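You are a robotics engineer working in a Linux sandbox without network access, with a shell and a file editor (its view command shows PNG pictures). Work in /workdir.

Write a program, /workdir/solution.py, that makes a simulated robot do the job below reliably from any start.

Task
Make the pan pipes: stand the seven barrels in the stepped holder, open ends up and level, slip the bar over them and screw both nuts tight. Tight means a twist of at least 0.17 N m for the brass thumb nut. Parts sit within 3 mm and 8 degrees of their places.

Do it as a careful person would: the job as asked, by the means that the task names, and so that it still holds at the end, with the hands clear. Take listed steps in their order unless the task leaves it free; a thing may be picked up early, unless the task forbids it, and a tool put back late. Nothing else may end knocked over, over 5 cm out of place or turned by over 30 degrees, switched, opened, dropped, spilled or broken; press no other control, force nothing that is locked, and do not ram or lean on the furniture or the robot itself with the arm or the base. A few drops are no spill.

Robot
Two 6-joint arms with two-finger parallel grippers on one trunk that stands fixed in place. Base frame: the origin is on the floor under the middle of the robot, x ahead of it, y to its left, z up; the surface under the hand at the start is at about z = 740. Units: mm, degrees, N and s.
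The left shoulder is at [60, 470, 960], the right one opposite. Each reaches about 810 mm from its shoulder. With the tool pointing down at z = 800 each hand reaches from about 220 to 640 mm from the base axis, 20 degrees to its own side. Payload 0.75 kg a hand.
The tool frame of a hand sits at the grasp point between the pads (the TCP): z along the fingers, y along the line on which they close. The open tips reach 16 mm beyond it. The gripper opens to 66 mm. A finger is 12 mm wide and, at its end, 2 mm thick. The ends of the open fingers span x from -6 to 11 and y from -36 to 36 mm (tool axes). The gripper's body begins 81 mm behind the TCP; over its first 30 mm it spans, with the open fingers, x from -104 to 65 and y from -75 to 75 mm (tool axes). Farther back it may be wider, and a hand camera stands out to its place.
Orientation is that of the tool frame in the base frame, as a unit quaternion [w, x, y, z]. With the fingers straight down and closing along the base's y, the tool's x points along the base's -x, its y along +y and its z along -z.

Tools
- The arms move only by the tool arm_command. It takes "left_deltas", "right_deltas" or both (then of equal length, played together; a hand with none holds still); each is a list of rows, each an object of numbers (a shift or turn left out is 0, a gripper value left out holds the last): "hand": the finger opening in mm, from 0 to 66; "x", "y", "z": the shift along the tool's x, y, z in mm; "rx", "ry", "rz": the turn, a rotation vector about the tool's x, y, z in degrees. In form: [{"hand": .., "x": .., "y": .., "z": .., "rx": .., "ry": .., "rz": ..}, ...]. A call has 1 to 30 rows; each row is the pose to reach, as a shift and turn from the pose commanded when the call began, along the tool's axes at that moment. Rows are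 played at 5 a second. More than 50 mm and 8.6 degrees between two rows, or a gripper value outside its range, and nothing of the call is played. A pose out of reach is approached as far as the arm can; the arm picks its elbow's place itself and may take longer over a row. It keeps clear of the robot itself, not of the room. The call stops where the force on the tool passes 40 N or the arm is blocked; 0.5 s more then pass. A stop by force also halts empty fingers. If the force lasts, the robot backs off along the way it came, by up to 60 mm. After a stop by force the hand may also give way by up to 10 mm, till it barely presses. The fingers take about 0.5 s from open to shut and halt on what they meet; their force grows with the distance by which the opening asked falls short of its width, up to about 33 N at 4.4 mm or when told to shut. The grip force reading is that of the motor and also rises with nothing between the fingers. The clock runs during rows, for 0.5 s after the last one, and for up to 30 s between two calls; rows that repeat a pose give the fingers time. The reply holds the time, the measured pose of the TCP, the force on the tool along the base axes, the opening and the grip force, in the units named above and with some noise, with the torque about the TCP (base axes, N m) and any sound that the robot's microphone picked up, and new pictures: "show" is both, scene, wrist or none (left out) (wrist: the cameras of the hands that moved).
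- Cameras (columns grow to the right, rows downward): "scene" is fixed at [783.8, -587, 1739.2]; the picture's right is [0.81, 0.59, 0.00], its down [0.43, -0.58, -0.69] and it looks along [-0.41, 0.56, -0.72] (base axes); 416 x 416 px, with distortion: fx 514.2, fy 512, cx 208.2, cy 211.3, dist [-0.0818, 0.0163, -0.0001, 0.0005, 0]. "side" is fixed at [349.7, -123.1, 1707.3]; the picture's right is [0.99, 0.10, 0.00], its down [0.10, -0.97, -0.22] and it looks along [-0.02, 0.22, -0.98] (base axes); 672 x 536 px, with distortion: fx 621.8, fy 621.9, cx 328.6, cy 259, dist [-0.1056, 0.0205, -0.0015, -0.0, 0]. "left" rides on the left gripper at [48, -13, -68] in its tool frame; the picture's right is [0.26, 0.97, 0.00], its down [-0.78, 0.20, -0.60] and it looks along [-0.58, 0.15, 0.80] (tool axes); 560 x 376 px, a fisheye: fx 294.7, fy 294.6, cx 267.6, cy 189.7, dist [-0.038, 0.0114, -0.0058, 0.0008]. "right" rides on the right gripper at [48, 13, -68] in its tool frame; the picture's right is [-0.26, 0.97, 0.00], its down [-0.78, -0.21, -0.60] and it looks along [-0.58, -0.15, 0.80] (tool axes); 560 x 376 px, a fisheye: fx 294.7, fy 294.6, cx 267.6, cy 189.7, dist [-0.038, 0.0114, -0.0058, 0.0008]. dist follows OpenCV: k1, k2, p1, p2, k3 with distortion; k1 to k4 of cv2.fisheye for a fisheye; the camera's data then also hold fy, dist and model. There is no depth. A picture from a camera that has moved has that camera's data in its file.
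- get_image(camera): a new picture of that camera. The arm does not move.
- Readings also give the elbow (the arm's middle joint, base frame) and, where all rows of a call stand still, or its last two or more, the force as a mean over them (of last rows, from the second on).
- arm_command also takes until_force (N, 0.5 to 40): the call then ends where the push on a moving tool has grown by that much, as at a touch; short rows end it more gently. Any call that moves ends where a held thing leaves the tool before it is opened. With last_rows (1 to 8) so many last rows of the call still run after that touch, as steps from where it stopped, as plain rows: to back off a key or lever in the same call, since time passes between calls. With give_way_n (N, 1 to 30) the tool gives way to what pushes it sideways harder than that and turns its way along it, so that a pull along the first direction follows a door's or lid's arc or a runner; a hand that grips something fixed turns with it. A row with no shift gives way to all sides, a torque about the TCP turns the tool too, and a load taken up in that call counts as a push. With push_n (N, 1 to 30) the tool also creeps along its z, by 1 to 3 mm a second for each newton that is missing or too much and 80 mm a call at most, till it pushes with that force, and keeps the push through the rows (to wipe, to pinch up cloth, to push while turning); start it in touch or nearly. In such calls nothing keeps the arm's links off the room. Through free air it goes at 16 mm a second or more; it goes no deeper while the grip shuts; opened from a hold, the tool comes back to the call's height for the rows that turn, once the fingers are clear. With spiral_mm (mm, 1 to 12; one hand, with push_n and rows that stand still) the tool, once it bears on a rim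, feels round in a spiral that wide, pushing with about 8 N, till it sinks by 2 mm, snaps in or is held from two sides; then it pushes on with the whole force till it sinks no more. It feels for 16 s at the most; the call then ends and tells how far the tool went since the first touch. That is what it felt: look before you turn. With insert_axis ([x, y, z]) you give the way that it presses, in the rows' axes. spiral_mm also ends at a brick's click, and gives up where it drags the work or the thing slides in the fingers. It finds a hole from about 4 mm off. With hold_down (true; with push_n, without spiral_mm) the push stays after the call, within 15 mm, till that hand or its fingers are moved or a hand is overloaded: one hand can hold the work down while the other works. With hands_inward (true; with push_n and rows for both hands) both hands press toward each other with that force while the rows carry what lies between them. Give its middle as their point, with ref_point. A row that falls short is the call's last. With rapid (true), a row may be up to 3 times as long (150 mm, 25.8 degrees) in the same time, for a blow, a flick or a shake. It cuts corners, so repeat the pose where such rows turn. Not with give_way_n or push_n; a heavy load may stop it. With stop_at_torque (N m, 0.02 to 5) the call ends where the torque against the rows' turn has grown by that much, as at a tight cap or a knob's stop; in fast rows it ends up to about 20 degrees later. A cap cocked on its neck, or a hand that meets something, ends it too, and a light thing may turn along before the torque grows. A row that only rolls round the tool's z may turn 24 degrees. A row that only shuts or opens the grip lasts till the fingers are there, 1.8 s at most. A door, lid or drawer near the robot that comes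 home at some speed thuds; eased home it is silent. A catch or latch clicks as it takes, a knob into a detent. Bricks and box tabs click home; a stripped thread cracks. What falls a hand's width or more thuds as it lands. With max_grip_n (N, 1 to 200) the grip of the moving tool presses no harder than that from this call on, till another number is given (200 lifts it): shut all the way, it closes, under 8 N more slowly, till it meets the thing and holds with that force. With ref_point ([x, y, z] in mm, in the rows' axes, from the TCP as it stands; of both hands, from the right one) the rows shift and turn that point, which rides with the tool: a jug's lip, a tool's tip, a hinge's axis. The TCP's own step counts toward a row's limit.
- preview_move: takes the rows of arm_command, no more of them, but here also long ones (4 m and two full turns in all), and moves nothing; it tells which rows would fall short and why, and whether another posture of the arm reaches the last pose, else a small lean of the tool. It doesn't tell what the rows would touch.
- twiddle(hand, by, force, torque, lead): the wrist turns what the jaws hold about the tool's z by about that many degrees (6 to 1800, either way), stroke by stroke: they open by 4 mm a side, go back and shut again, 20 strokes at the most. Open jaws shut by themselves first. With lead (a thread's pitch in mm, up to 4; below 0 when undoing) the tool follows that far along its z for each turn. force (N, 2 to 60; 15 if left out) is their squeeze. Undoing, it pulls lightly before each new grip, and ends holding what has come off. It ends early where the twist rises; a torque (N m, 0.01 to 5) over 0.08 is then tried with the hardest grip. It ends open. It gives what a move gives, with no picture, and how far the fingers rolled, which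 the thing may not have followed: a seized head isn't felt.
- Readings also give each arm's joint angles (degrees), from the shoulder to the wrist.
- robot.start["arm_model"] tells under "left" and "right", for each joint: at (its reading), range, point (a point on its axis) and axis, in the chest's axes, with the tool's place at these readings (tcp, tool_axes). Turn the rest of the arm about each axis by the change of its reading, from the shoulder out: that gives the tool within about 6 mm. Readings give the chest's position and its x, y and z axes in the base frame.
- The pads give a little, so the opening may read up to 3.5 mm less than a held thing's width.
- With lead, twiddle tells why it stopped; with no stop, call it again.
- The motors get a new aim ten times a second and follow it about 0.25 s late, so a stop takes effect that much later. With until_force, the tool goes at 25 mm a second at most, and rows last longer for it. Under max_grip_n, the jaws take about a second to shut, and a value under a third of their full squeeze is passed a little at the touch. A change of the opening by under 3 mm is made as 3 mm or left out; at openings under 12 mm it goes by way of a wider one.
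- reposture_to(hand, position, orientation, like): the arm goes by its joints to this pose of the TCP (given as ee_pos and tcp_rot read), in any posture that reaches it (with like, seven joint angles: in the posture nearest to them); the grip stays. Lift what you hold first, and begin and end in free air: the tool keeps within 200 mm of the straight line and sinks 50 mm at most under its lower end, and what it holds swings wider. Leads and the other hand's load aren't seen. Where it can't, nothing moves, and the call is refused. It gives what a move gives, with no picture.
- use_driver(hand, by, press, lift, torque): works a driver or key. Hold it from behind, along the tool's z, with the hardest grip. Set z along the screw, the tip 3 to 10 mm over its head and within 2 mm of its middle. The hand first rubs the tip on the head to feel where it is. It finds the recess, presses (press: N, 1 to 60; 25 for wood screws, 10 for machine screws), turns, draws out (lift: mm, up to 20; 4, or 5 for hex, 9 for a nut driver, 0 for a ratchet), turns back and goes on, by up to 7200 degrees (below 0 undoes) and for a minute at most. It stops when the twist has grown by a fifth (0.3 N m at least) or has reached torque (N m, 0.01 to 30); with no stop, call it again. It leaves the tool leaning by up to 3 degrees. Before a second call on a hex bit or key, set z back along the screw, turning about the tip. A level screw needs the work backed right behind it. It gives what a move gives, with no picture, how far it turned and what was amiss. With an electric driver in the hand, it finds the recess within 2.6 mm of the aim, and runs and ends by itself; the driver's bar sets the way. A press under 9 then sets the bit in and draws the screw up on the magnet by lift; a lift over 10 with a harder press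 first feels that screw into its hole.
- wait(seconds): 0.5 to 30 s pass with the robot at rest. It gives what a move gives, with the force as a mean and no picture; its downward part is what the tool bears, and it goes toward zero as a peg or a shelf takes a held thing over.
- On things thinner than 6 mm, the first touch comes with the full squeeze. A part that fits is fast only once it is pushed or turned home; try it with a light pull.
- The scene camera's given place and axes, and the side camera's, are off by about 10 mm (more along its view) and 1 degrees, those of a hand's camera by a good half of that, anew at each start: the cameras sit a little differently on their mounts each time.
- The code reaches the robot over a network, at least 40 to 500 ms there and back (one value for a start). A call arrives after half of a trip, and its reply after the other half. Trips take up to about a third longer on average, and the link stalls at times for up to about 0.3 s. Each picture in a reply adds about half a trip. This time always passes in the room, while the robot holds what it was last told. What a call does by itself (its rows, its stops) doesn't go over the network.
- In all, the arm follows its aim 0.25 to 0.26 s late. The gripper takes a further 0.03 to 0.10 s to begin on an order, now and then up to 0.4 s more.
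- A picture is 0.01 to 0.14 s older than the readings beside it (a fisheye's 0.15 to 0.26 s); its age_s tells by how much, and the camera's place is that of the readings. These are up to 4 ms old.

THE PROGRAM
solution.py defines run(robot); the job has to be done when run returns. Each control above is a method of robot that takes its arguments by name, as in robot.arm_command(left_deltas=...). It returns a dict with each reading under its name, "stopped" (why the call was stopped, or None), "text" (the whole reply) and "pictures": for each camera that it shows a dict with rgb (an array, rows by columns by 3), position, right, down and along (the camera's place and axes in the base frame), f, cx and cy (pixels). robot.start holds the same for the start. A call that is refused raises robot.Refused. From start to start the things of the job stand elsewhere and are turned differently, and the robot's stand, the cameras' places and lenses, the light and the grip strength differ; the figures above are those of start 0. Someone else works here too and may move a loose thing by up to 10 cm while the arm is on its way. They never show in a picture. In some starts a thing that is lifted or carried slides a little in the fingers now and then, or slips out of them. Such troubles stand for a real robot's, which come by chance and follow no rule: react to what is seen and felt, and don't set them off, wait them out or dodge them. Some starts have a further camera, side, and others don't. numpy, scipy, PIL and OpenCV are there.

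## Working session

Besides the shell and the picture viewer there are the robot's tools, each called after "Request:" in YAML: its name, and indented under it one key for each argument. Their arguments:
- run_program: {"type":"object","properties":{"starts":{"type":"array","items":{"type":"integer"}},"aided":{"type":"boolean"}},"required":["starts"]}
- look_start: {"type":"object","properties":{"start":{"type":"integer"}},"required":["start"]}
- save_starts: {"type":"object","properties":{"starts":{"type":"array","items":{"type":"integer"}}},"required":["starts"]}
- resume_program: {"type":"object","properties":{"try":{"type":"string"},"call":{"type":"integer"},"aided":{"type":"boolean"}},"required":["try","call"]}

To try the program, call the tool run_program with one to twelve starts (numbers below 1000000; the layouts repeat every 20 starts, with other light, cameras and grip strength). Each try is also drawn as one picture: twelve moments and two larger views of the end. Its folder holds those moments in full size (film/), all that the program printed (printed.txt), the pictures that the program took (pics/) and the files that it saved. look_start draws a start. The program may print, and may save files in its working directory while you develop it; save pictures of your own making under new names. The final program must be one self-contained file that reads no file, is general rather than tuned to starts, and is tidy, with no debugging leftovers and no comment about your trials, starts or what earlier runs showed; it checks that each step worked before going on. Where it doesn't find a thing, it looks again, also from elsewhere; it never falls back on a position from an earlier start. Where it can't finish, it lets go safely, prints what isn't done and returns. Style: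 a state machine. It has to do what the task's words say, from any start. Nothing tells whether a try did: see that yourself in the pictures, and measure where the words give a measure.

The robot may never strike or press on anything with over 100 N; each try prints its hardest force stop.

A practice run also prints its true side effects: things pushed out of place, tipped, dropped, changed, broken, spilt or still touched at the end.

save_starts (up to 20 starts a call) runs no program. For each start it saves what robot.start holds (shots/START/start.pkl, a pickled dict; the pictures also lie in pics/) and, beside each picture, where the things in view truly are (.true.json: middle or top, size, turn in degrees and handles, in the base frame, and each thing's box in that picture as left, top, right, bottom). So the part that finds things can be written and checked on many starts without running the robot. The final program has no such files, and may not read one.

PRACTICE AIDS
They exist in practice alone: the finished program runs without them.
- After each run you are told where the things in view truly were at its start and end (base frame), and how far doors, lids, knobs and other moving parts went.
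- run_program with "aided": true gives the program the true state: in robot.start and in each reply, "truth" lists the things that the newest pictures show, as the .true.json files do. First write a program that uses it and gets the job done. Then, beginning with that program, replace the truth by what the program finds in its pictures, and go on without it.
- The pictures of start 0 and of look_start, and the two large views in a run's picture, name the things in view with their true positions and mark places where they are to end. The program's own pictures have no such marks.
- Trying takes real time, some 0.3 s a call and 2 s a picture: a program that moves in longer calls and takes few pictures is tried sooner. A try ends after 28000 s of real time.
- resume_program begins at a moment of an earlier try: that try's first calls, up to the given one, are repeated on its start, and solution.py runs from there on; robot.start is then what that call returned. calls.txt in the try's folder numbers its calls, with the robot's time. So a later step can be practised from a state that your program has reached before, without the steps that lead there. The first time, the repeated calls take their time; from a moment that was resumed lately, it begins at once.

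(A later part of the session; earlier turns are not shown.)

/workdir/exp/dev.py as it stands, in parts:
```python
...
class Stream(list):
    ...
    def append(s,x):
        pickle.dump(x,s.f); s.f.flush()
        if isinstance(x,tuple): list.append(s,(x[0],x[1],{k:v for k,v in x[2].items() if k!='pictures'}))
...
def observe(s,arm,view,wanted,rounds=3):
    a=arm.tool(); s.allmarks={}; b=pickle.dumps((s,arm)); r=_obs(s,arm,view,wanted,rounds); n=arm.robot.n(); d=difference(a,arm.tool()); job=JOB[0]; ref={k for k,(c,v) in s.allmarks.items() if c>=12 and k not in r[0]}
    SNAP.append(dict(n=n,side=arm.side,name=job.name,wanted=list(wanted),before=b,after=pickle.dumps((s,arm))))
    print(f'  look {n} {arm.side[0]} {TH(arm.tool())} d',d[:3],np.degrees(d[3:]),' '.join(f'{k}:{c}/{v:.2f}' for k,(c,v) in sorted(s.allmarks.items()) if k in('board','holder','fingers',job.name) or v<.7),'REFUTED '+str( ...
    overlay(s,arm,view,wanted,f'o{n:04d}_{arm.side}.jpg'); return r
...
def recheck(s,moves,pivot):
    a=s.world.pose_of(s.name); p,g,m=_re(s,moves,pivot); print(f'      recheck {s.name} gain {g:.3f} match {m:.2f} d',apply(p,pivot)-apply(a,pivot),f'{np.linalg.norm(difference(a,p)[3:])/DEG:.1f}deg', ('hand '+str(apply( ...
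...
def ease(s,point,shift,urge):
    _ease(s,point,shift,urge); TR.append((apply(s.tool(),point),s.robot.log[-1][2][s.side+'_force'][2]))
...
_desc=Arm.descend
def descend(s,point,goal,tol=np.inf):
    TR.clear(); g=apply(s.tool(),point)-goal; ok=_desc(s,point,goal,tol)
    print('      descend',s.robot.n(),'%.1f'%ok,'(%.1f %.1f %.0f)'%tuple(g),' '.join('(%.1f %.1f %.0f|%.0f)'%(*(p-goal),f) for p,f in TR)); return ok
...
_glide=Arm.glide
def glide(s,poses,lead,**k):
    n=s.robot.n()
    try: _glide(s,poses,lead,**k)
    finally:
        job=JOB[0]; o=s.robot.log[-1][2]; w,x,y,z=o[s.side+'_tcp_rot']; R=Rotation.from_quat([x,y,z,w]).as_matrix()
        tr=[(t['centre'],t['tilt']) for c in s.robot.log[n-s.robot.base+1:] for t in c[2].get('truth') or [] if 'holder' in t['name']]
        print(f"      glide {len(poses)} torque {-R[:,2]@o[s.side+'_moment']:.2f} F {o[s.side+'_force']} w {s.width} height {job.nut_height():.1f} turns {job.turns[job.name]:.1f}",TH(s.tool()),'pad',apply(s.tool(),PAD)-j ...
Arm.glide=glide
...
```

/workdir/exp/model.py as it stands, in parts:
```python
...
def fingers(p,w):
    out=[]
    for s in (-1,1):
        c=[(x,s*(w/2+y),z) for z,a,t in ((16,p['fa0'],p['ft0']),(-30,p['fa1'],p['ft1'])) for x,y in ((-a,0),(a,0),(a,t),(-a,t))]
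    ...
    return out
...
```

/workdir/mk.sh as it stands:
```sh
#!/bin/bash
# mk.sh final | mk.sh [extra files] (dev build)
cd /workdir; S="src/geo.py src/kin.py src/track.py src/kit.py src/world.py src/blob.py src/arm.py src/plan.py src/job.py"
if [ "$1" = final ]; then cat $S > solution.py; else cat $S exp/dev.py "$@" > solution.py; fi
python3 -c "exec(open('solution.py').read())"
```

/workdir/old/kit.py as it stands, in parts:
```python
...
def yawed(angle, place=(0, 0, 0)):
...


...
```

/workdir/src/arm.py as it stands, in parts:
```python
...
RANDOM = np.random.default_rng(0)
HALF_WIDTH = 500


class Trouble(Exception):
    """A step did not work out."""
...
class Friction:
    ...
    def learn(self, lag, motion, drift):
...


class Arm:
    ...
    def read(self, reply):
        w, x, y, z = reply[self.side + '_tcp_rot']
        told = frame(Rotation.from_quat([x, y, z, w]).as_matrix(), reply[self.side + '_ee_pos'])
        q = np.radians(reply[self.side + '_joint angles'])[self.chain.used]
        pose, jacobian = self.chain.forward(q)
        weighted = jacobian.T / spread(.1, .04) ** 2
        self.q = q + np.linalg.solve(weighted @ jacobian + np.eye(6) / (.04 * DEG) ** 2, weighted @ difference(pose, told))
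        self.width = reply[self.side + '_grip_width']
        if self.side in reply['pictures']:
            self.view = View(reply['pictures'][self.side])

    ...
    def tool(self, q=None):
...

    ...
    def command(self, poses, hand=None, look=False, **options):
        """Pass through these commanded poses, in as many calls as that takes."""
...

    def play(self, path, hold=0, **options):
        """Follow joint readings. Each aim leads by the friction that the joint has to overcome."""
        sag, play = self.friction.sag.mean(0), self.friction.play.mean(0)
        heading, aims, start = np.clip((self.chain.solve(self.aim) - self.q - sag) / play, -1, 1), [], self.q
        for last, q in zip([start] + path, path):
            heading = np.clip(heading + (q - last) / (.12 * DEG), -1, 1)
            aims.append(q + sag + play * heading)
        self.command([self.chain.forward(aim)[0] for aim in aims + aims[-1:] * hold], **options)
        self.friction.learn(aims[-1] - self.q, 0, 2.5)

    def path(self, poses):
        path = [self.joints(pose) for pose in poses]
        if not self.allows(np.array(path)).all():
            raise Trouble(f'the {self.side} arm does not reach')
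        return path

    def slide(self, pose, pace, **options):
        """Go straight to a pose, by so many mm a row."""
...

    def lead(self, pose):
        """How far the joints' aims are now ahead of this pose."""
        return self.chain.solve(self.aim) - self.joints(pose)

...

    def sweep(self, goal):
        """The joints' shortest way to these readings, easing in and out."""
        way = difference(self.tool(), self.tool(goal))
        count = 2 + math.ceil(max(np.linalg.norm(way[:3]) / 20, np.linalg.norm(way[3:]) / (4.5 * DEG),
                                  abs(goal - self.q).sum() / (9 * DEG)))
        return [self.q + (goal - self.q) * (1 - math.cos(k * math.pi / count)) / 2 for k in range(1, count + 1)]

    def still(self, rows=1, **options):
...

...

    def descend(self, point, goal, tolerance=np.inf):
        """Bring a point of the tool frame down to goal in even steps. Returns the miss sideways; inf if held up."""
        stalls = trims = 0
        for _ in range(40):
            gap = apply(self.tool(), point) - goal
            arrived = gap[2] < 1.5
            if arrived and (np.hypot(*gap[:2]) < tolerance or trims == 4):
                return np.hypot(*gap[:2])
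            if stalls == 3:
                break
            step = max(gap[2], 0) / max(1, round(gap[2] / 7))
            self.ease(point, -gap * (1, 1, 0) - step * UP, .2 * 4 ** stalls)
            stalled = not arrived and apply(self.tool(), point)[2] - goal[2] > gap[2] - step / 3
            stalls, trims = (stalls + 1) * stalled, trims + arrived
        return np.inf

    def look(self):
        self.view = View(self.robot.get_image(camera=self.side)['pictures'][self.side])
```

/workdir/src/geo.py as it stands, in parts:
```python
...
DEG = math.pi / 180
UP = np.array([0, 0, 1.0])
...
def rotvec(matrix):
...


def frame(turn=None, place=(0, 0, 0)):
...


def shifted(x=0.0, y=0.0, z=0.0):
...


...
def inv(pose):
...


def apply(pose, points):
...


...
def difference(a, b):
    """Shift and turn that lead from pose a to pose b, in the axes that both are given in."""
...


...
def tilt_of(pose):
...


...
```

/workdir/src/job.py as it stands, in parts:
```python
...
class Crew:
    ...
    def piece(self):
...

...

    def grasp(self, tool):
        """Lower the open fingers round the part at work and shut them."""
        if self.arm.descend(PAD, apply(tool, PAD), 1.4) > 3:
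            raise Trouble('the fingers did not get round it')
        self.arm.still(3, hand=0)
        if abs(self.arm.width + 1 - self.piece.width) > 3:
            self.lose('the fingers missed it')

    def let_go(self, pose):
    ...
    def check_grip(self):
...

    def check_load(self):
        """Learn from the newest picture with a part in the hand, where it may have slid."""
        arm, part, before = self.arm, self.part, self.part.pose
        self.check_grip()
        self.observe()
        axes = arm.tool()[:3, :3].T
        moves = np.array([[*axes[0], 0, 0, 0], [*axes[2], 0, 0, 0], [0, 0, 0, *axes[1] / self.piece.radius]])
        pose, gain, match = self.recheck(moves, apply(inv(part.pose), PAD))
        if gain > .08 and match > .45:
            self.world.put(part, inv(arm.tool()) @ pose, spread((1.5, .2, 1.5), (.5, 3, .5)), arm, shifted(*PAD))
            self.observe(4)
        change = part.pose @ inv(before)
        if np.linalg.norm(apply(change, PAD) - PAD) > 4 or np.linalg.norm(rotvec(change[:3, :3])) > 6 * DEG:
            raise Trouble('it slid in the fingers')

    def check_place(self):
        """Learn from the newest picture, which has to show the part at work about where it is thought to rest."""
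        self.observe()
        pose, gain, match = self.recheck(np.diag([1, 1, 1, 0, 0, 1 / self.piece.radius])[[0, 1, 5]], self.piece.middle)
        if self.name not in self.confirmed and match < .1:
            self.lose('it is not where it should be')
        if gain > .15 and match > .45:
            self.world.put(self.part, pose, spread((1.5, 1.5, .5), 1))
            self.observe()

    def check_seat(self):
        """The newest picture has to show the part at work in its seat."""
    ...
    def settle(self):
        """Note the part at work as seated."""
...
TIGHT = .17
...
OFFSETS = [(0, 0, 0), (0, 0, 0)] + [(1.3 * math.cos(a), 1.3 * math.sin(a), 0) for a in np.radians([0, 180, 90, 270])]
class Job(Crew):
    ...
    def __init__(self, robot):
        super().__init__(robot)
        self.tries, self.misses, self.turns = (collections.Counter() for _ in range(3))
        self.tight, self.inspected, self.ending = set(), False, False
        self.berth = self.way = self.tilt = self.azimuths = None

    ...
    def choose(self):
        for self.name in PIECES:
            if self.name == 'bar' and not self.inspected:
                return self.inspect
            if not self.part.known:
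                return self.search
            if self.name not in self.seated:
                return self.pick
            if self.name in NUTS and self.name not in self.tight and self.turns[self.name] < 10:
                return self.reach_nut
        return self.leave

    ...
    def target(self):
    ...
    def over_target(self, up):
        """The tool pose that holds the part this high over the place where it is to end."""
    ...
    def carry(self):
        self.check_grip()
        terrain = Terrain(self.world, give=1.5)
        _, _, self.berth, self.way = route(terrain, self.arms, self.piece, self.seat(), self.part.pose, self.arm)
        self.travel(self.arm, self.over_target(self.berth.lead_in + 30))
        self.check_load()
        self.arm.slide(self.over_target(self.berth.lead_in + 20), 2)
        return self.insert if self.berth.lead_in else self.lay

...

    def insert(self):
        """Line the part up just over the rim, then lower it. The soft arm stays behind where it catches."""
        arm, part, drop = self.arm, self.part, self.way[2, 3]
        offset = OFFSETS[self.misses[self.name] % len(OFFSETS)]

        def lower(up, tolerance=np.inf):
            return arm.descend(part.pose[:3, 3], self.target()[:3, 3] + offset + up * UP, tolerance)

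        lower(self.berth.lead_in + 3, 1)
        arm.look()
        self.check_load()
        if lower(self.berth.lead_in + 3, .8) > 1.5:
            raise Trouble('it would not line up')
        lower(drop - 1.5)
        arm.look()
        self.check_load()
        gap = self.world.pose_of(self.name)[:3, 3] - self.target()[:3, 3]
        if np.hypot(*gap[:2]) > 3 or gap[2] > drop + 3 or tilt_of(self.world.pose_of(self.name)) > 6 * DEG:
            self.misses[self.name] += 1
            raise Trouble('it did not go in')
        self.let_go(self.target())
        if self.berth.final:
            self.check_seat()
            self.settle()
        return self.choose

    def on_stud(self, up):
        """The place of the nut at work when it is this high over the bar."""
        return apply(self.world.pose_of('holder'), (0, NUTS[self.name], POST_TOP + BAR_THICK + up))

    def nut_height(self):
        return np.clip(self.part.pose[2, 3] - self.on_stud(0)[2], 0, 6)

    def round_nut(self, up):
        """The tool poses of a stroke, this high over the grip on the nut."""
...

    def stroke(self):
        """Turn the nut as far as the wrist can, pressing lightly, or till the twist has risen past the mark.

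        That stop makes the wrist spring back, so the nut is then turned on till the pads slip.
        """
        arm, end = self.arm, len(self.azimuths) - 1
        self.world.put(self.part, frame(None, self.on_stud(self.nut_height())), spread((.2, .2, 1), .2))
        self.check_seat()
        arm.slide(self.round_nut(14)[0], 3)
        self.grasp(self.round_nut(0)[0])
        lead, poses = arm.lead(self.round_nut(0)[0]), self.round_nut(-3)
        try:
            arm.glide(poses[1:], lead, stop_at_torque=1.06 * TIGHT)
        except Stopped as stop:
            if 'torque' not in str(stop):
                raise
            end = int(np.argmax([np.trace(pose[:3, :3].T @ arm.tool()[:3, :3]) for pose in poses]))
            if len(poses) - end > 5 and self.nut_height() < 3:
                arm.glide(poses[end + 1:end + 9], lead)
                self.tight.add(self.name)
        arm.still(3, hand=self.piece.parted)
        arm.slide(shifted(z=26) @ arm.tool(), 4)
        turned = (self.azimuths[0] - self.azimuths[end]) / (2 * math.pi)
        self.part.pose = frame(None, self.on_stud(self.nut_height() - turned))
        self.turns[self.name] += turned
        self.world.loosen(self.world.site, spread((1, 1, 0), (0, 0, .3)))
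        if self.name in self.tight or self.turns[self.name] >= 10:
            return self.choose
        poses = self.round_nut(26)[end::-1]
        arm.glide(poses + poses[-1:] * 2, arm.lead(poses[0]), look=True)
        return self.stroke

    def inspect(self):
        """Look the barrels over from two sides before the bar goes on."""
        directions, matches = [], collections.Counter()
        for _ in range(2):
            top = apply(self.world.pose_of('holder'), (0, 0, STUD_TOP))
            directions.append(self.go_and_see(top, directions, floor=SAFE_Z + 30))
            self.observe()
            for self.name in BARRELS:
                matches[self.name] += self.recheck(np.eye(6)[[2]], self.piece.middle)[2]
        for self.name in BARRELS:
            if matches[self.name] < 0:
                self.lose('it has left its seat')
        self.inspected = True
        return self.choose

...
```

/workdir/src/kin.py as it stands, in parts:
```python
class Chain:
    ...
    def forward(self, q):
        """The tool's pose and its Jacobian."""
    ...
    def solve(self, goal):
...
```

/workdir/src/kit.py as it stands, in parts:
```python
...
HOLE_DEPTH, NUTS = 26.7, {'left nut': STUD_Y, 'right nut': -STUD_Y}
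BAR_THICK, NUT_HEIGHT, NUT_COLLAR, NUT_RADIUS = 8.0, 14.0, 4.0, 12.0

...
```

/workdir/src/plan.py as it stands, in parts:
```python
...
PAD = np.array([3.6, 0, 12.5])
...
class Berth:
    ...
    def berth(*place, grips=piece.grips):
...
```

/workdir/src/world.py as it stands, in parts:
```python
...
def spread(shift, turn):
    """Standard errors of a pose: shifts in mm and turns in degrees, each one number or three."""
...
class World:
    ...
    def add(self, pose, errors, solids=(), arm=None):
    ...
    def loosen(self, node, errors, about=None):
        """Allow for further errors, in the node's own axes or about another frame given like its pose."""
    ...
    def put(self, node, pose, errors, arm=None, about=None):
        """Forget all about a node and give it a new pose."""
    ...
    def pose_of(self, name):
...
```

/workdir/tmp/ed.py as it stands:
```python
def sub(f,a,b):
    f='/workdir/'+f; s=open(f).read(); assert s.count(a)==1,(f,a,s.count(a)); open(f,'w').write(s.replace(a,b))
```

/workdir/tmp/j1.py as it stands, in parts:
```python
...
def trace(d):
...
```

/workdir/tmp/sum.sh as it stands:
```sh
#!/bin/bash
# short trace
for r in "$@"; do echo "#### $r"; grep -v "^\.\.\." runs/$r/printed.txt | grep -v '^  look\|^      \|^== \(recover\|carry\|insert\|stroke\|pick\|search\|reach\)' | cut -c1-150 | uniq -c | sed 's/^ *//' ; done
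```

```bash
cd /workdir && python3 - <<'E'
exec(open('tmp/ed.py').read())
sub('src/arm.py',"""HALF_WIDTH = 500
""","""HALF_WIDTH = 500
TOUCH = 4
""")
sub('src/arm.py',"""        self.width = reply[self.side + '_grip_width']
""","""        self.width, self.push = reply[self.side + '_grip_width'], reply[self.side + '_force'][2]
""")
s=open('src/arm.py').read()
a=s.index("    def play(self, path"); b=s.index("    def path(self, poses)")
s=s[:a]+'''    def aims(self, path, pressing=False):
        """Commanded poses for joint readings: each joint leads by the friction that it has to overcome.

        When pressing, the shoulder always leads downward, so that the hand never pulls up on what it holds.
        """
        sag, play = self.friction.sag.mean(0), self.friction.play.mean(0)
        heading, aims = np.clip((self.chain.solve(self.aim) - self.q - sag) / play, -1, 1), []
        for last, q in zip([self.q] + path, path):
            heading = np.clip(heading + (q - last) / (.12 * DEG), -1, 1)
            heading[1] = 1 if pressing else heading[1]
            aims.append(self.chain.forward(q + sag + play * heading)[0])
        return aims

    def play(self, path, hold=0, **options):
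        """Follow joint readings through free air."""
        aims = self.aims(path)
        self.command(aims + aims[-1:] * hold, **options)
        self.friction.learn(self.chain.solve(self.aim) - self.q, 0, 2.5)

'''+s[b:]
a=s.index("    def lead(self, pose)"); b=s.index("    def sweep(self, goal)")
s=s[:a]+'''    def glide(self, poses, **options):
        """Follow poses with something in the grip that is fast to the work."""
        self.command(self.aims(self.path(poses), pressing=True), **options)

'''+s[b:]
a=s.index("    def descend(self"); b=s.index("    def look(self)")
s=s[:a]+'''    def descend(self, point, goal, tolerance=np.inf, rim=-np.inf, feels=4):
        """Bring a point of the tool frame down to goal in even steps, and in short ones past a rim of this height.

        Where it bears on something it feels about with a light push. Returns the miss sideways; inf if held up.
        """
        stalls = trims = touches = 0
        for _ in range(50):
            gap, touching = apply(self.tool(), point) - goal, self.push > TOUCH
            arrived = gap[2] < 1.5 + max(1.5 * touching, .5 * stalls)
            if arrived and (np.hypot(*gap[:2]) < tolerance or trims == 4 or touching):
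                return np.hypot(*gap[:2])
            if stalls == 4 or touches == feels:
                break
            step, aside = max(gap[2], 0) / max(1, round(gap[2] / 7)), np.zeros(3)
            if gap[2] > rim - 2.5:
                step = min(step, max(gap[2] - rim + 1.5, 2.5))
            if touching:
                step = np.clip((TOUCH + 3 - self.push) / 1.5, -2, 1.5)
                aside = apply(yawed(2.4 * touches), (.6 * math.sqrt(touches), 0, 0))
            self.ease(point, aside - gap * (1, 1, 0) - step * UP, .2 * 4 ** stalls)
            sunk = gap[2] - apply(self.tool(), point)[2] + goal[2]
            stalls = stalls + 1 if sunk < step / 3 and not arrived and self.push <= TOUCH else 0
            trims, touches = trims + arrived, touches + touching
        self.ease(point, 3 * UP, 1)
        return np.inf

'''+s[b:]
open('src/arm.py','w').write(s)

s=open('src/job.py').read()
a=s.index("    def check_load(self)"); b=s.index("    def check_place(self)")
s=s[:a]+'''    def check_load(self):
        """Learn from the newest picture with a part in the hand. Tells whether it has slid in the fingers."""
        arm, part, before = self.arm, self.part, self.part.pose
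        self.check_grip()
        self.observe()
        axes, radius = arm.tool()[:3, :3].T, self.piece.radius
        moves = np.array([[*axes[0], 0, 0, 0], [*axes[2], 0, 0, 0], [0, 0, 0, *axes[1] / radius]])
        pose, gain, match = self.recheck(moves, apply(inv(part.pose), PAD))
        held = inv(arm.tool()) @ pose
        if gain > .05 + .025 * radius * np.linalg.norm(difference(part.pose, held)[3:]) and match > .45:
            self.world.put(part, held, spread((1.5, .2, 1.5), (.5, 3, .5)), arm, shifted(*PAD))
            self.observe(4)
        change = part.pose @ inv(before)
        return np.linalg.norm(apply(change, PAD) - PAD) > 4 or np.linalg.norm(rotvec(change[:3, :3])) > 6 * DEG

'''+s[b:]
open('src/job.py','w').write(s)
sub('src/job.py',"""        self.check_load()
        self.arm.slide(self.over_target(self.berth.lead_in + 20), 2)""","""        if self.check_load():
            raise Trouble('it slid in the fingers')
        self.arm.slide(self.over_target(self.berth.lead_in + 20), 2)""")
s=open('src/job.py').read()
a=s.index("    def insert(self)"); b=s.index("    def on_stud(self")
s=s[:a]+'''    def insert(self):
        """Line the part up just over the rim, then lower it. Once it is well in, it can be left to slide home."""
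        arm, part, drop, rim = self.arm, self.part, self.way[2, 3], self.berth.lead_in
        offset = OFFSETS[self.misses[self.name] % len(OFFSETS)]

        def lower(up, **options):
            arm.descend(part.pose[:3, 3], self.target()[:3, 3] + offset + up * UP, **options)

        lower(rim + 3, tolerance=1)
        arm.look()
        if self.check_load():
            raise Trouble('it slid in the fingers')
        lower(rim + 3, tolerance=.8)
        lower(drop - 1.5, rim=rim - drop + 1.5, feels=16 if self.piece.small else 4)
        arm.look()
        self.check_load()
        pose = self.world.pose_of(self.name)
        gap = pose[:3, 3] - self.target()[:3, 3]
        if np.hypot(*gap[:2]) > 4.5 or gap[2] > max(rim - 8, 4) or tilt_of(pose) > 10 * DEG:
            self.misses[self.name] += 1
            raise Trouble('it did not go in')
        self.let_go(self.target())
        if self.berth.final:
            self.check_seat()
            self.settle()
        return self.choose

'''+s[b:]
a=s.index("    def stroke(self)"); b=s.index("    def inspect(self)")
s=s[:a]+'''    def stroke(self):
        """Turn the nut as far as the wrist can, pressing lightly, or till the twist has risen past the mark.

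        It is tight when it is down and stops the next stroke at once, too. Such a stop makes the wrist spring back,
        so the nut is then turned on while the pads slip.
        """
        arm, name, poses = self.arm, self.name, self.round_nut(-2)
        self.world.put(self.part, frame(None, self.on_stud(self.nut_height())), spread((.2, .2, 1), .2))
        self.check_seat()
        arm.slide(self.round_nut(14)[0], 3)
        self.grasp(self.round_nut(0)[0], 2)
        try:
            arm.glide(poses[1:], stop_at_torque=1.06 * TIGHT)
            end, self.stops[name] = len(poses) - 1, 0
        except Stopped as stop:
            if 'torque' not in str(stop):
                raise
            end = int(np.argmax([np.trace(pose[:3, :3].T @ arm.tool()[:3, :3]) for pose in poses]))
            self.stops[name] = self.stops[name] + 1 if end < min(8, len(poses) - 4) else 1
        turned = (self.azimuths[0] - self.azimuths[end]) / (2 * math.pi)
        self.part.pose = frame(None, self.on_stud(self.nut_height() - turned))
        self.turns[name] += turned
        if self.stops[name] >= (2 if self.turns[name] > THREAD - .4 else 5):
            arm.glide(self.round_nut(0)[end + 1:end + 16])
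            self.tight.add(name)
        arm.still(3, hand=self.piece.parted)
        arm.slide(shifted(z=26) @ arm.tool(), 4)
        self.world.loosen(self.world.site, spread((1, 1, 0), (0, 0, .3)))
        if name in self.tight or self.turns[name] > THREAD + 3:
            return self.choose
        arm.play(arm.path(self.round_nut(26)[end::-1]), hold=2, look=True)
        return self.stroke

'''+s[b:]
open('src/job.py','w').write(s)
sub('src/job.py',"self.turns[self.name] < 10:","self.turns[self.name] <= THREAD + 3:")
sub('src/job.py',"self.tries, self.misses, self.turns = (collections.Counter() for _ in range(3))","self.tries, self.misses, self.turns, self.stops = (collections.Counter() for _ in range(4))")
sub('src/job.py',"self.on_stud(0)[2], 0, 6)","self.on_stud(0)[2], 0, THREAD)")
sub('src/job.py',"""    def grasp(self, tool):""","""    def grasp(self, tool, tolerance=1.4):""")
sub('src/job.py',"""apply(tool, PAD), 1.4) > 3:""","""apply(tool, PAD), tolerance) > 3:""")
sub('src/kit.py',"BAR_THICK, NUT_HEIGHT, NUT_COLLAR, NUT_RADIUS = 8.0, 14.0, 4.0, 12.0","BAR_THICK, NUT_HEIGHT, NUT_COLLAR, NUT_RADIUS, THREAD = 8.0, 14.0, 4.0, 12.0, 6.0")
sub('exp/dev.py',"""def descend(s,point,goal,tol=np.inf):
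    TR.clear(); g=apply(s.tool(),point)-goal; ok=_desc(s,point,goal,tol)""","""def descend(s,point,goal,*a,**k):
    TR.clear(); g=apply(s.tool(),point)-goal; ok=_desc(s,point,goal,*a,**k)""")
sub('exp/dev.py',"def glide(s,poses,lead,**k):","def glide(s,poses,**k):")
sub('exp/dev.py',"_glide(s,poses,lead,**k)","_glide(s,poses,**k)")
sub('exp/dev.py',"""if 'holder' in t['name']]
""","""if 'holder' in t['name']]; c=apply(job.world.site.pose,job.on_stud(0)); tr+=[t['yaw'] for t in o.get('truth') or [] if 'nut' in t['name'] and np.hypot(*(t['centre']-c)[:2])<20]
""")
E
./mk.sh && grep -n "def glide" -A8 exp/dev.py | head -3
```

```text
82:def glide(s,poses,**k):
83-    n=s.robot.n()
84-    try: _glide(s,poses,**k)
```

Request:
run_program:
  starts: [1,2,12,13,16,19]
  aided: true

```text
start 1: the program ran to its end; ended at 1482 s after 486 calls; force stops 0; side effects: none; picture: runs/027_start1/film.png
truly, at the start (base frame, mm): red felt pen barrel middle [458.0, 205.0, 806.0], turned -90.0 degrees; orange felt pen barrel middle [398.0, -145.0, 800.0], turned -90.0 degrees; yellow felt pen barrel middle [458.0, -115.0, 794.0], turned -90.0 degrees; green felt pen barrel middle [458.0, 265.0, 792.0], turned -90.0 degrees; blue felt pen barrel middle [338.0, 175.0, 788.0], turned -90.0 degrees; purple felt pen barrel middle [398.0, 235.0, 784.0], turned -90.0 degrees; pink felt pen barrel middle [458.0, -175.0, 780.0], turned -90.0 degrees; slotted brown bar middle [348.0, 25.0, 763.0], turned -90.0 degrees; brass thumb nut middle [497.0, 234.0, 758.0], turned -176.0 degrees; brass thumb nut middle [342.0, -214.0, 758.0], turned -142.0 degrees; stepped pipe holder middle [443.0, 45.0, 806.0], turned -90.0 degrees; pan pipes kit board middle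 [398.0, 45.0, 758.0], turned -90.0 degrees
truly, at the end (base frame, mm): red felt pen barrel middle [443.0, 96.0, 814.0], turned 105.0 degrees; orange felt pen barrel middle [443.0, 79.0, 820.0], turned -165.0 degrees; yellow felt pen barrel middle [443.0, 61.0, 826.0], turned -105.0 degrees; green felt pen barrel middle [443.0, 45.0, 828.0], turned -120.0 degrees; blue felt pen barrel middle [443.0, 28.0, 832.0], turned -6.0 degrees; purple felt pen barrel middle [443.0, 11.0, 836.0], turned -92.0 degrees; pink felt pen barrel middle [443.0, -6.0, 840.0], turned -117.0 degrees; slotted brown bar middle [443.0, 44.0, 846.0], turned -90.0 degrees; brass thumb nut middle [443.0, 133.0, 857.0], turned -7.0 degrees; brass thumb nut middle [443.0, -43.0, 857.0], turned 26.0 degrees; orange t-shirt middle [694.0, -444.0, 776.0], its own corners (two of the hem, then the upper outer ends) [[698.0, -523.0, 745.0], [690.0, -451.0, 745.0], [792.0, -394.0, 745.0], [617.0, -499.0, 745.0]], the middle of its top edge [717.0, -360.0, 749.0], 20% lying open
...........................................................
............................................................
............................................................
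............................................................
............................................................
............................................................
............................................................
............................................................
............................................................
............................................................
............................................................
............................................................
............................................................
............................................................
............................................................
............................................................
............................................................
............................................................
............................................................
............................................................
............................................................
............................................................
............................................................
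............................................................
............................................................
............................................................
............................................................
............................................................
............................................................
............................................................
............................................................
............................................................
............................................................
............................................................
............................................................
............................................................
............................................................
............................................................
............................................................
............................................................
............................................................

start 2: the program ran to its end; ended at 2172 s after 751 calls; force stops 0; side effects: none; picture: runs/027_start2/film.png
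truly, at the start (base frame, mm): red felt pen barrel middle [508.0, 205.0, 806.0], turned -90.0 degrees; orange felt pen barrel middle [448.0, -145.0, 800.0], turned -90.0 degrees; yellow felt pen barrel middle [508.0, -115.0, 794.0], turned -90.0 degrees; green felt pen barrel middle [508.0, 265.0, 792.0], turned -90.0 degrees; blue felt pen barrel middle [388.0, 175.0, 788.0], turned -90.0 degrees; purple felt pen barrel middle [448.0, 235.0, 784.0], turned -90.0 degrees; pink felt pen barrel middle [508.0, -175.0, 780.0], turned -90.0 degrees; slotted brown bar middle [398.0, 25.0, 763.0], turned -90.0 degrees; brass thumb nut middle [409.0, 233.0, 758.0], turned 81.0 degrees; brass thumb nut middle [502.0, -275.0, 747.0], turned 123.0 degrees; stepped pipe holder middle [493.0, 45.0, 806.0], turned -90.0 degrees; pan pipes kit board middle [448.0, 45.0, 758.0], turned -90.0 degrees
truly, at the end (base frame, mm): red felt pen barrel middle [488.0, 101.0, 814.0], turned -14.0 degrees; orange felt pen barrel middle [489.0, 84.0, 820.0], turned -134.0 degrees; yellow felt pen barrel middle [490.0, 66.0, 826.0], turned -104.0 degrees; green felt pen barrel middle [490.0, 50.0, 828.0], turned -55.0 degrees; blue felt pen barrel middle [490.0, 33.0, 832.0], turned -61.0 degrees; purple felt pen barrel middle [490.0, 16.0, 836.0], turned -14.0 degrees; pink felt pen barrel middle [491.0, -1.0, 840.0], turned -134.0 degrees; slotted brown bar middle [489.0, 49.0, 846.0], turned -89.0 degrees; brass thumb nut middle [488.0, 137.0, 857.0], turned -17.0 degrees; brass thumb nut middle [491.0, -39.0, 857.0], turned -123.0 degrees
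...........................................................
............................................................
............................................................
............................................................
............................................................
............................................................
............................................................
............................................................
............................................................
............................................................
............................................................
............................................................
............................................................
............................................................
............................................................
............................................................
............................................................
............................................................
............................................................
............................................................
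............................................................
............................................................
............................................................
............................................................
............................................................
............................................................
............................................................
............................................................
............................................................
............................................................
............................................................
............................................................
............................................................
............................................................
............................................................
............................................................
............................................................
............................................................
............................................................
............................................................
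............................................................

start 12: the program ran to its end; ended at 2402 s after 876 calls; force stops 0; side effects: pipe bar is still touched; pipe nut1 is still touched; picture: runs/027_start12/film.png
truly, at the start (base frame, mm): red felt pen barrel middle [508.0, 205.0, 806.0], turned -90.0 degrees; orange felt pen barrel middle [448.0, -145.0, 800.0], turned -90.0 degrees; yellow felt pen barrel middle [508.0, -115.0, 794.0], turned -90.0 degrees; green felt pen barrel middle [508.0, 265.0, 792.0], turned -90.0 degrees; blue felt pen barrel middle [388.0, 175.0, 788.0], turned -90.0 degrees; purple felt pen barrel middle [448.0, 235.0, 784.0], turned -90.0 degrees; pink felt pen barrel middle [508.0, -175.0, 780.0], turned -90.0 degrees; slotted brown bar middle [398.0, 25.0, 763.0], turned -90.0 degrees; brass thumb nut middle [378.0, 245.0, 758.0], turned 90.0 degrees; brass thumb nut middle [358.0, -195.0, 758.0], turned -13.0 degrees; stepped pipe holder middle [493.0, 45.0, 806.0], turned -90.0 degrees; pan pipes kit board middle [448.0, 45.0, 758.0], turned -90.0 degrees
truly, at the end (base frame, mm): red felt pen barrel middle [491.0, 89.0, 823.0], turned -17.0 degrees; orange felt pen barrel middle [490.0, 73.0, 831.0], turned -136.0 degrees; yellow felt pen barrel middle [491.0, 56.0, 838.0], turned -135.0 degrees; green felt pen barrel middle [491.0, 39.0, 842.0], turned -41.0 degrees; blue felt pen barrel middle [490.0, 23.0, 849.0], turned -54.0 degrees; purple felt pen barrel middle [490.0, 6.0, 855.0], turned 165.0 degrees; pink felt pen barrel middle [490.0, -10.0, 860.0], turned -135.0 degrees; slotted brown bar middle [490.0, 42.0, 860.0], turned -90.0 degrees; brass thumb nut middle [490.0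, 129.0, 861.0], turned -126.0 degrees; brass thumb nut middle [489.0, -45.0, 884.0], turned -166.0 degrees; stepped pipe holder middle [491.0, 36.0, 821.0], turned -90.0 degrees; pan pipes kit board middle [448.0, 45.0, 758.0], turned -90.0 degrees
...........................................................
............................................................
............................................................
............................................................
............................................................
............................................................
............................................................
............................................................
............................................................
............................................................
............................................................
............................................................
............................................................
............................................................
............................................................
............................................................
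............................................................
............................................................
............................................................
............................................................
............................................................
............................................................
............................................................
............................................................
............................................................
............................................................
............................................................
............................................................
............................................................
............................................................
............................................................
............................................................
............................................................
............................................................
............................................................
............................................................
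............................................................
............................................................
............................................................
............................................................
............................................................

start 13: the program ran to its end; ended at 1584 s after 532 calls; force stops 0; side effects: none; picture: runs/027_start13/film.png
truly, at the start (base frame, mm): red felt pen barrel middle [458.0, 205.0, 806.0], turned -90.0 degrees; orange felt pen barrel middle [398.0, -145.0, 800.0], turned -90.0 degrees; yellow felt pen barrel middle [458.0, -115.0, 794.0], turned -90.0 degrees; green felt pen barrel middle [458.0, 265.0, 792.0], turned -90.0 degrees; blue felt pen barrel middle [338.0, 175.0, 788.0], turned -90.0 degrees; purple felt pen barrel middle [398.0, 235.0, 784.0], turned -90.0 degrees; pink felt pen barrel middle [458.0, -175.0, 780.0], turned -90.0 degrees; slotted brown bar middle [348.0, 25.0, 763.0], turned -90.0 degrees; brass thumb nut middle [499.0, 187.0, 758.0], turned 94.0 degrees; brass thumb nut middle [424.0, -210.0, 758.0], turned -88.0 degrees; stepped pipe holder middle [443.0, 45.0, 806.0], turned -90.0 degrees; pan pipes kit board middle [398.0, 45.0, 758.0], turned -90.0 degrees
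truly, at the end (base frame, mm): red felt pen barrel middle [442.0, 96.0, 814.0], turned 14.0 degrees; orange felt pen barrel middle [443.0, 79.0, 820.0], turned -165.0 degrees; yellow felt pen barrel middle [442.0, 62.0, 826.0], turned -99.0 degrees; green felt pen barrel middle [443.0, 45.0, 828.0], turned -45.0 degrees; blue felt pen barrel middle [442.0, 27.0, 832.0], turned -14.0 degrees; purple felt pen barrel middle [442.0, 11.0, 836.0], turned -45.0 degrees; pink felt pen barrel middle [442.0, -6.0, 840.0], turned -135.0 degrees; slotted brown bar middle [443.0, 45.0, 846.0], turned -90.0 degrees; brass thumb nut middle [443.0, 133.0, 857.0], turned -155.0 degrees; brass thumb nut middle [443.0, -43.0, 857.0], turned -153.0 degrees; orange t-shirt middle [694.0, -444.0, 776.0], its own corners (two of the hem, then the upper outer ends) [[698.0, -523.0, 745.0], [690.0, -451.0, 745.0], [792.0, -395.0, 745.0], [617.0, -499.0, 745.0]], the middle of its top edge [717.0, -360.0, 749.0], 20% lying open
...........................................................
............................................................
............................................................
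............................................................
............................................................
............................................................
............................................................
............................................................
............................................................
............................................................
............................................................
............................................................
............................................................
............................................................
............................................................
............................................................
............................................................
............................................................
............................................................
............................................................
............................................................
............................................................
............................................................
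............................................................
............................................................
............................................................
............................................................
............................................................
............................................................
............................................................
............................................................
............................................................
............................................................
............................................................
............................................................
............................................................
............................................................
............................................................
............................................................
............................................................
............................................................

start 16: the program ran to its end; ended at 1522 s after 485 calls; force stops 0; side effects: none; picture: runs/027_start16/film.png
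truly, at the start (base frame, mm): red felt pen barrel middle [408.0, 255.0, 806.0], turned -90.0 degrees; orange felt pen barrel middle [348.0, -95.0, 800.0], turned -90.0 degrees; yellow felt pen barrel middle [408.0, -65.0, 794.0], turned -90.0 degrees; green felt pen barrel middle [408.0, 315.0, 792.0], turned -90.0 degrees; blue felt pen barrel middle [288.0, 225.0, 788.0], turned -90.0 degrees; purple felt pen barrel middle [348.0, 285.0, 784.0], turned -90.0 degrees; pink felt pen barrel middle [408.0, -125.0, 780.0], turned -90.0 degrees; slotted brown bar middle [298.0, 75.0, 763.0], turned -90.0 degrees; brass thumb nut middle [286.0, 282.0, 758.0], turned 50.0 degrees; brass thumb nut middle [277.0, -188.0, 747.0], turned 63.0 degrees; stepped pipe holder middle [393.0, 95.0, 806.0], turned -90.0 degrees; pan pipes kit board middle [348.0, 95.0, 758.0], turned -90.0 degrees
truly, at the end (base frame, mm): red felt pen barrel middle [394.0, 147.0, 814.0], turned -75.0 degrees; orange felt pen barrel middle [394.0, 129.0, 820.0], turned -135.0 degrees; yellow felt pen barrel middle [394.0, 112.0, 826.0], turned -136.0 degrees; green felt pen barrel middle [393.0, 95.0, 828.0], turned -76.0 degrees; blue felt pen barrel middle [393.0, 78.0, 832.0], turned -110.0 degrees; purple felt pen barrel middle [393.0, 61.0, 836.0], turned -118.0 degrees; pink felt pen barrel middle [393.0, 44.0, 840.0], turned -152.0 degrees; slotted brown bar middle [393.0, 96.0, 846.0], turned -90.0 degrees; brass thumb nut middle [393.0, 183.0, 857.0], turned 154.0 degrees; brass thumb nut middle [393.0, 7.0, 857.0], turned -115.0 degrees; orange t-shirt middle [644.0, -394.0, 776.0], its own corners (two of the hem, then the upper outer ends) [[648.0, -473.0, 745.0], [640.0, -401.0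, 745.0], [742.0, -345.0, 745.0], [567.0, -449.0, 745.0]], the middle of its top edge [667.0, -310.0, 749.0], 20% lying open; white washing tub middle [653.0, -397.0, 780.0], turned 0.0 degrees
...........................................................
............................................................
............................................................
............................................................
............................................................
............................................................
............................................................
............................................................
............................................................
............................................................
............................................................
............................................................
............................................................
............................................................
............................................................
............................................................
............................................................
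............................................................
............................................................
............................................................
............................................................
............................................................
............................................................
............................................................
............................................................
............................................................
............................................................
............................................................
............................................................
............................................................
............................................................
............................................................
............................................................
............................................................
............................................................
............................................................
............................................................
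............................................................
............................................................
............................................................
............................................................

start 19: the program ran to its end; ended at 1628 s after 534 calls; force stops 0; side effects: none; picture: runs/027_start19/film.png
truly, at the start (base frame, mm): red felt pen barrel middle [458.0, 305.0, 806.0], turned -90.0 degrees; orange felt pen barrel middle [398.0, -45.0, 800.0], turned -90.0 degrees; yellow felt pen barrel middle [458.0, -15.0, 794.0], turned -90.0 degrees; green felt pen barrel middle [458.0, 365.0, 792.0], turned -90.0 degrees; blue felt pen barrel middle [338.0, 275.0, 788.0], turned -90.0 degrees; purple felt pen barrel middle [398.0, 335.0, 784.0], turned -90.0 degrees; pink felt pen barrel middle [458.0, -75.0, 780.0], turned -90.0 degrees; slotted brown bar middle [348.0, 125.0, 763.0], turned -90.0 degrees; brass thumb nut middle [328.0, 345.0, 758.0], turned 90.0 degrees; brass thumb nut middle [437.0, -137.0, 747.0], turned -165.0 degrees; stepped pipe holder middle [443.0, 145.0, 806.0], turned -90.0 degrees; pan pipes kit board middle [398.0, 145.0, 758.0], turned -90.0 degrees
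truly, at the end (base frame, mm): red felt pen barrel middle [441.0, 198.0, 814.0], turned -46.0 degrees; orange felt pen barrel middle [441.0, 181.0, 820.0], turned -125.0 degrees; yellow felt pen barrel middle [441.0, 164.0, 826.0], turned -136.0 degrees; green felt pen barrel middle [440.0, 147.0, 828.0], turned -166.0 degrees; blue felt pen barrel middle [441.0, 130.0, 832.0], turned 173.0 degrees; purple felt pen barrel middle [440.0, 112.0, 836.0], turned -46.0 degrees; pink felt pen barrel middle [440.0, 96.0, 840.0], turned -130.0 degrees; slotted brown bar middle [441.0, 146.0, 846.0], turned -91.0 degrees; brass thumb nut middle [442.0, 235.0, 857.0], turned 119.0 degrees; brass thumb nut middle [440.0, 59.0, 857.0], turned 6.0 degrees; stepped pipe holder middle [441.0, 147.0, 806.0], turned -91.0 degrees
...........................................................
............................................................
............................................................
............................................................
............................................................
............................................................
............................................................
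............................................................
............................................................
............................................................
............................................................
............................................................
............................................................
............................................................
............................................................
............................................................
............................................................
............................................................
............................................................
............................................................
............................................................
............................................................
............................................................
............................................................
............................................................
............................................................
............................................................
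............................................................
............................................................
............................................................
............................................................
............................................................
............................................................
............................................................
............................................................
............................................................
............................................................
............................................................
............................................................
............................................................
............................................................
```

```bash
cd /workdir; tmp/sum.sh 027_start1 027_start2 027_start12 027_start13 027_start16 027_start19 | cut -c1-130 | head -90
```

```text
#### 027_start1
1 == wake None call 0 t 0 real 0
1 == survey None call 2 t 9 real 5
1 == inspect bar call 204 t 475 real 427
1    !stopped 349 stopped in row 18 (left hand): the torque grew by the amount asked; the commanded pose is now the measured one
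1    !stopped 359 stopped in row 3 (left hand): the torque grew by the amount asked; the commanded pose is now the measured one
1    !stopped 471 stopped in row 24 (right hand): the torque grew by the amount asked; the commanded pose is now the measured one
1    !stopped 481 stopped in row 3 (right hand): the torque grew by the amount asked; the commanded pose is now the measured one
1 == leave right nut call 484 t 1473 real 1360
1 The pan pipes are made.
1 END t 1481.8 calls 486 real 1364
#### 027_start2
1 == wake None call 0 t 0 real 0
1 == survey None call 2 t 10 real 6
1 == inspect bar call 214 t 490 real 448
1 left nut: the fingers did not get round it
1    !stopped 365 stopped in row 30 (left hand): the held thing left the tool; the commanded pose is now the measured one
1 left nut: stopped in row 30 (left hand): the held thing left the tool; the commanded pose is now the measured one
1    !stopped 374 stopped in row 5 (left hand): the torque grew by the amount asked; the commanded pose is now the measured one
1    !stopped 382 stopped in row 20 (left hand): the held thing left the tool; the commanded pose is now the measured one
1 left nut: stopped in row 20 (left hand): the held thing left the tool; the commanded pose is now the measured one
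1    !stopped 391 stopped in row 8 (left hand): the held thing left the tool; the commanded pose is now the measured one
1 left nut: stopped in row 8 (left hand): the held thing left the tool; the commanded pose is now the measured one
1    !stopped 403 stopped in row 21 (left hand): the held thing left the tool; the commanded pose is now the measured one
1 left nut: stopped in row 21 (left hand): the held thing left the tool; the commanded pose is now the measured one
1    !stopped 412 stopped in row 9 (left hand): the held thing left the tool; the commanded pose is now the measured one
1 left nut: stopped in row 9 (left hand): the held thing left the tool; the commanded pose is now the measured one
1    !stopped 421 stopped in row 3 (left hand): the torque grew by the amount asked; the commanded pose is now the measured one
1    !stopped 649 stopped in row 20 (right hand): the torque grew by the amount asked; the commanded pose is now the measured one
3 right nut: the fingers missed it
1    !stopped 720 stopped in row 6 (right hand): the torque grew by the amount asked; the commanded pose is now the measured one
1    !stopped 728 stopped in row 12 (right hand): the torque grew by the amount asked; the commanded pose is now the measured one
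1    !stopped 736 stopped in row 10 (right hand): the torque grew by the amount asked; the commanded pose is now the measured one
1    !stopped 746 stopped in row 8 (right hand): the torque grew by the amount asked; the commanded pose is now the measured one
1 == leave right nut call 749 t 2165 real 1900
1 The pan pipes are made.
1 END t 2172.3 calls 751 real 1904
#### 027_start12
1 == wake None call 0 t 0 real 0
1 == survey None call 2 t 10 real 6
1 yellow: it did not go in
1 purple: the fingers did not get round it
1 == inspect bar call 248 t 540 real 498
1 left nut: it is not where it should be
1    !stopped 310 stopped in row 11 (left hand): the held thing left the tool; the commanded pose is now the measured one
1 left nut: stopped in row 11 (left hand): the held thing left the tool; the commanded pose is now the measured one
1 left nut: it slipped out
1 left nut: the fingers missed it
1 left nut: it slid in the fingers
1 == lay left nut call 347 t 882 real 797
1    !stopped 471 stopped in row 7 (left hand): the torque grew by the amount asked; the commanded pose is now the measured one
1    !stopped 479 stopped in row 7 (left hand): the torque grew by the amount asked; the commanded pose is now the measured one
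1 right nut: the fingers missed it
1 right nut: the fingers did not get round it
2 right nut: the fingers missed it
1    !stopped 748 stopped in row 8 (right hand): the held thing left the tool; the commanded pose is now the measured one
1 right nut: stopped in row 8 (right hand): the held thing left the tool; the commanded pose is now the measured one
1 right nut: it slipped out
1 right nut: it did not go in
1 CAPPED t 2401.6
#### 027_start13
1 == wake None call 0 t 0 real 0
1 == survey None call 2 t 10 real 6
1 == inspect bar call 212 t 485 real 439
1    !stopped 356 stopped in row 18 (left hand): the torque grew by the amount asked; the commanded pose is now the measured one
1    !stopped 366 stopped in row 3 (left hand): the torque grew by the amount asked; the commanded pose is now the measured one
1 right nut: the fingers did not get round it
1    !stopped 500 stopped in row 3 (right hand): the torque grew by the amount asked; the commanded pose is now the measured one
1    !stopped 507 stopped in row 3 (right hand): the torque grew by the amount asked; the commanded pose is now the measured one
1    !stopped 508 stopped in row 15 (right hand): the held thing left the tool; the commanded pose is now the measured one
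1 right nut: stopped in row 15 (right hand): the held thing left the tool; the commanded pose is now the measured one
1    !stopped 518 stopped in row 3 (right hand): the torque grew by the amount asked; the commanded pose is now the measured one
1    !stopped 519 stopped in row 15 (right hand): the held thing left the tool; the commanded pose is now the measured one
1 right nut: stopped in row 15 (right hand): the held thing left the tool; the commanded pose is now the measured one
1    !stopped 527 stopped in row 9 (right hand): the torque grew by the amount asked; the commanded pose is now the measured one
1 == leave right nut call 530 t 1577 real 1455
1 The pan pipes are made.
1 END t 1584.1 calls 532 real 1459
#### 027_start16
1 == wake None call 0 t 0 real 0
1 == survey None call 2 t 9 real 5
1 == inspect bar call 190 t 460 real 424
1    !stopped 344 stopped in row 21 (left hand): the torque grew by the amount asked; the commanded pose is now the measured one
1    !stopped 352 stopped in row 7 (left hand): the torque grew by the amount asked; the commanded pose is now the measured one
1    !stopped 470 stopped in row 26 (left hand): the torque grew by the amount asked; the commanded pose is now the measured one
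1    !stopped 480 stopped in row 3 (left hand): the torque grew by the amount asked; the commanded pose is now the measured one
1 == leave right nut call 483 t 1514 real 1379
1 The pan pipes are made.
1 END t 1521.8 calls 485 real 1384
#### 027_start19
```

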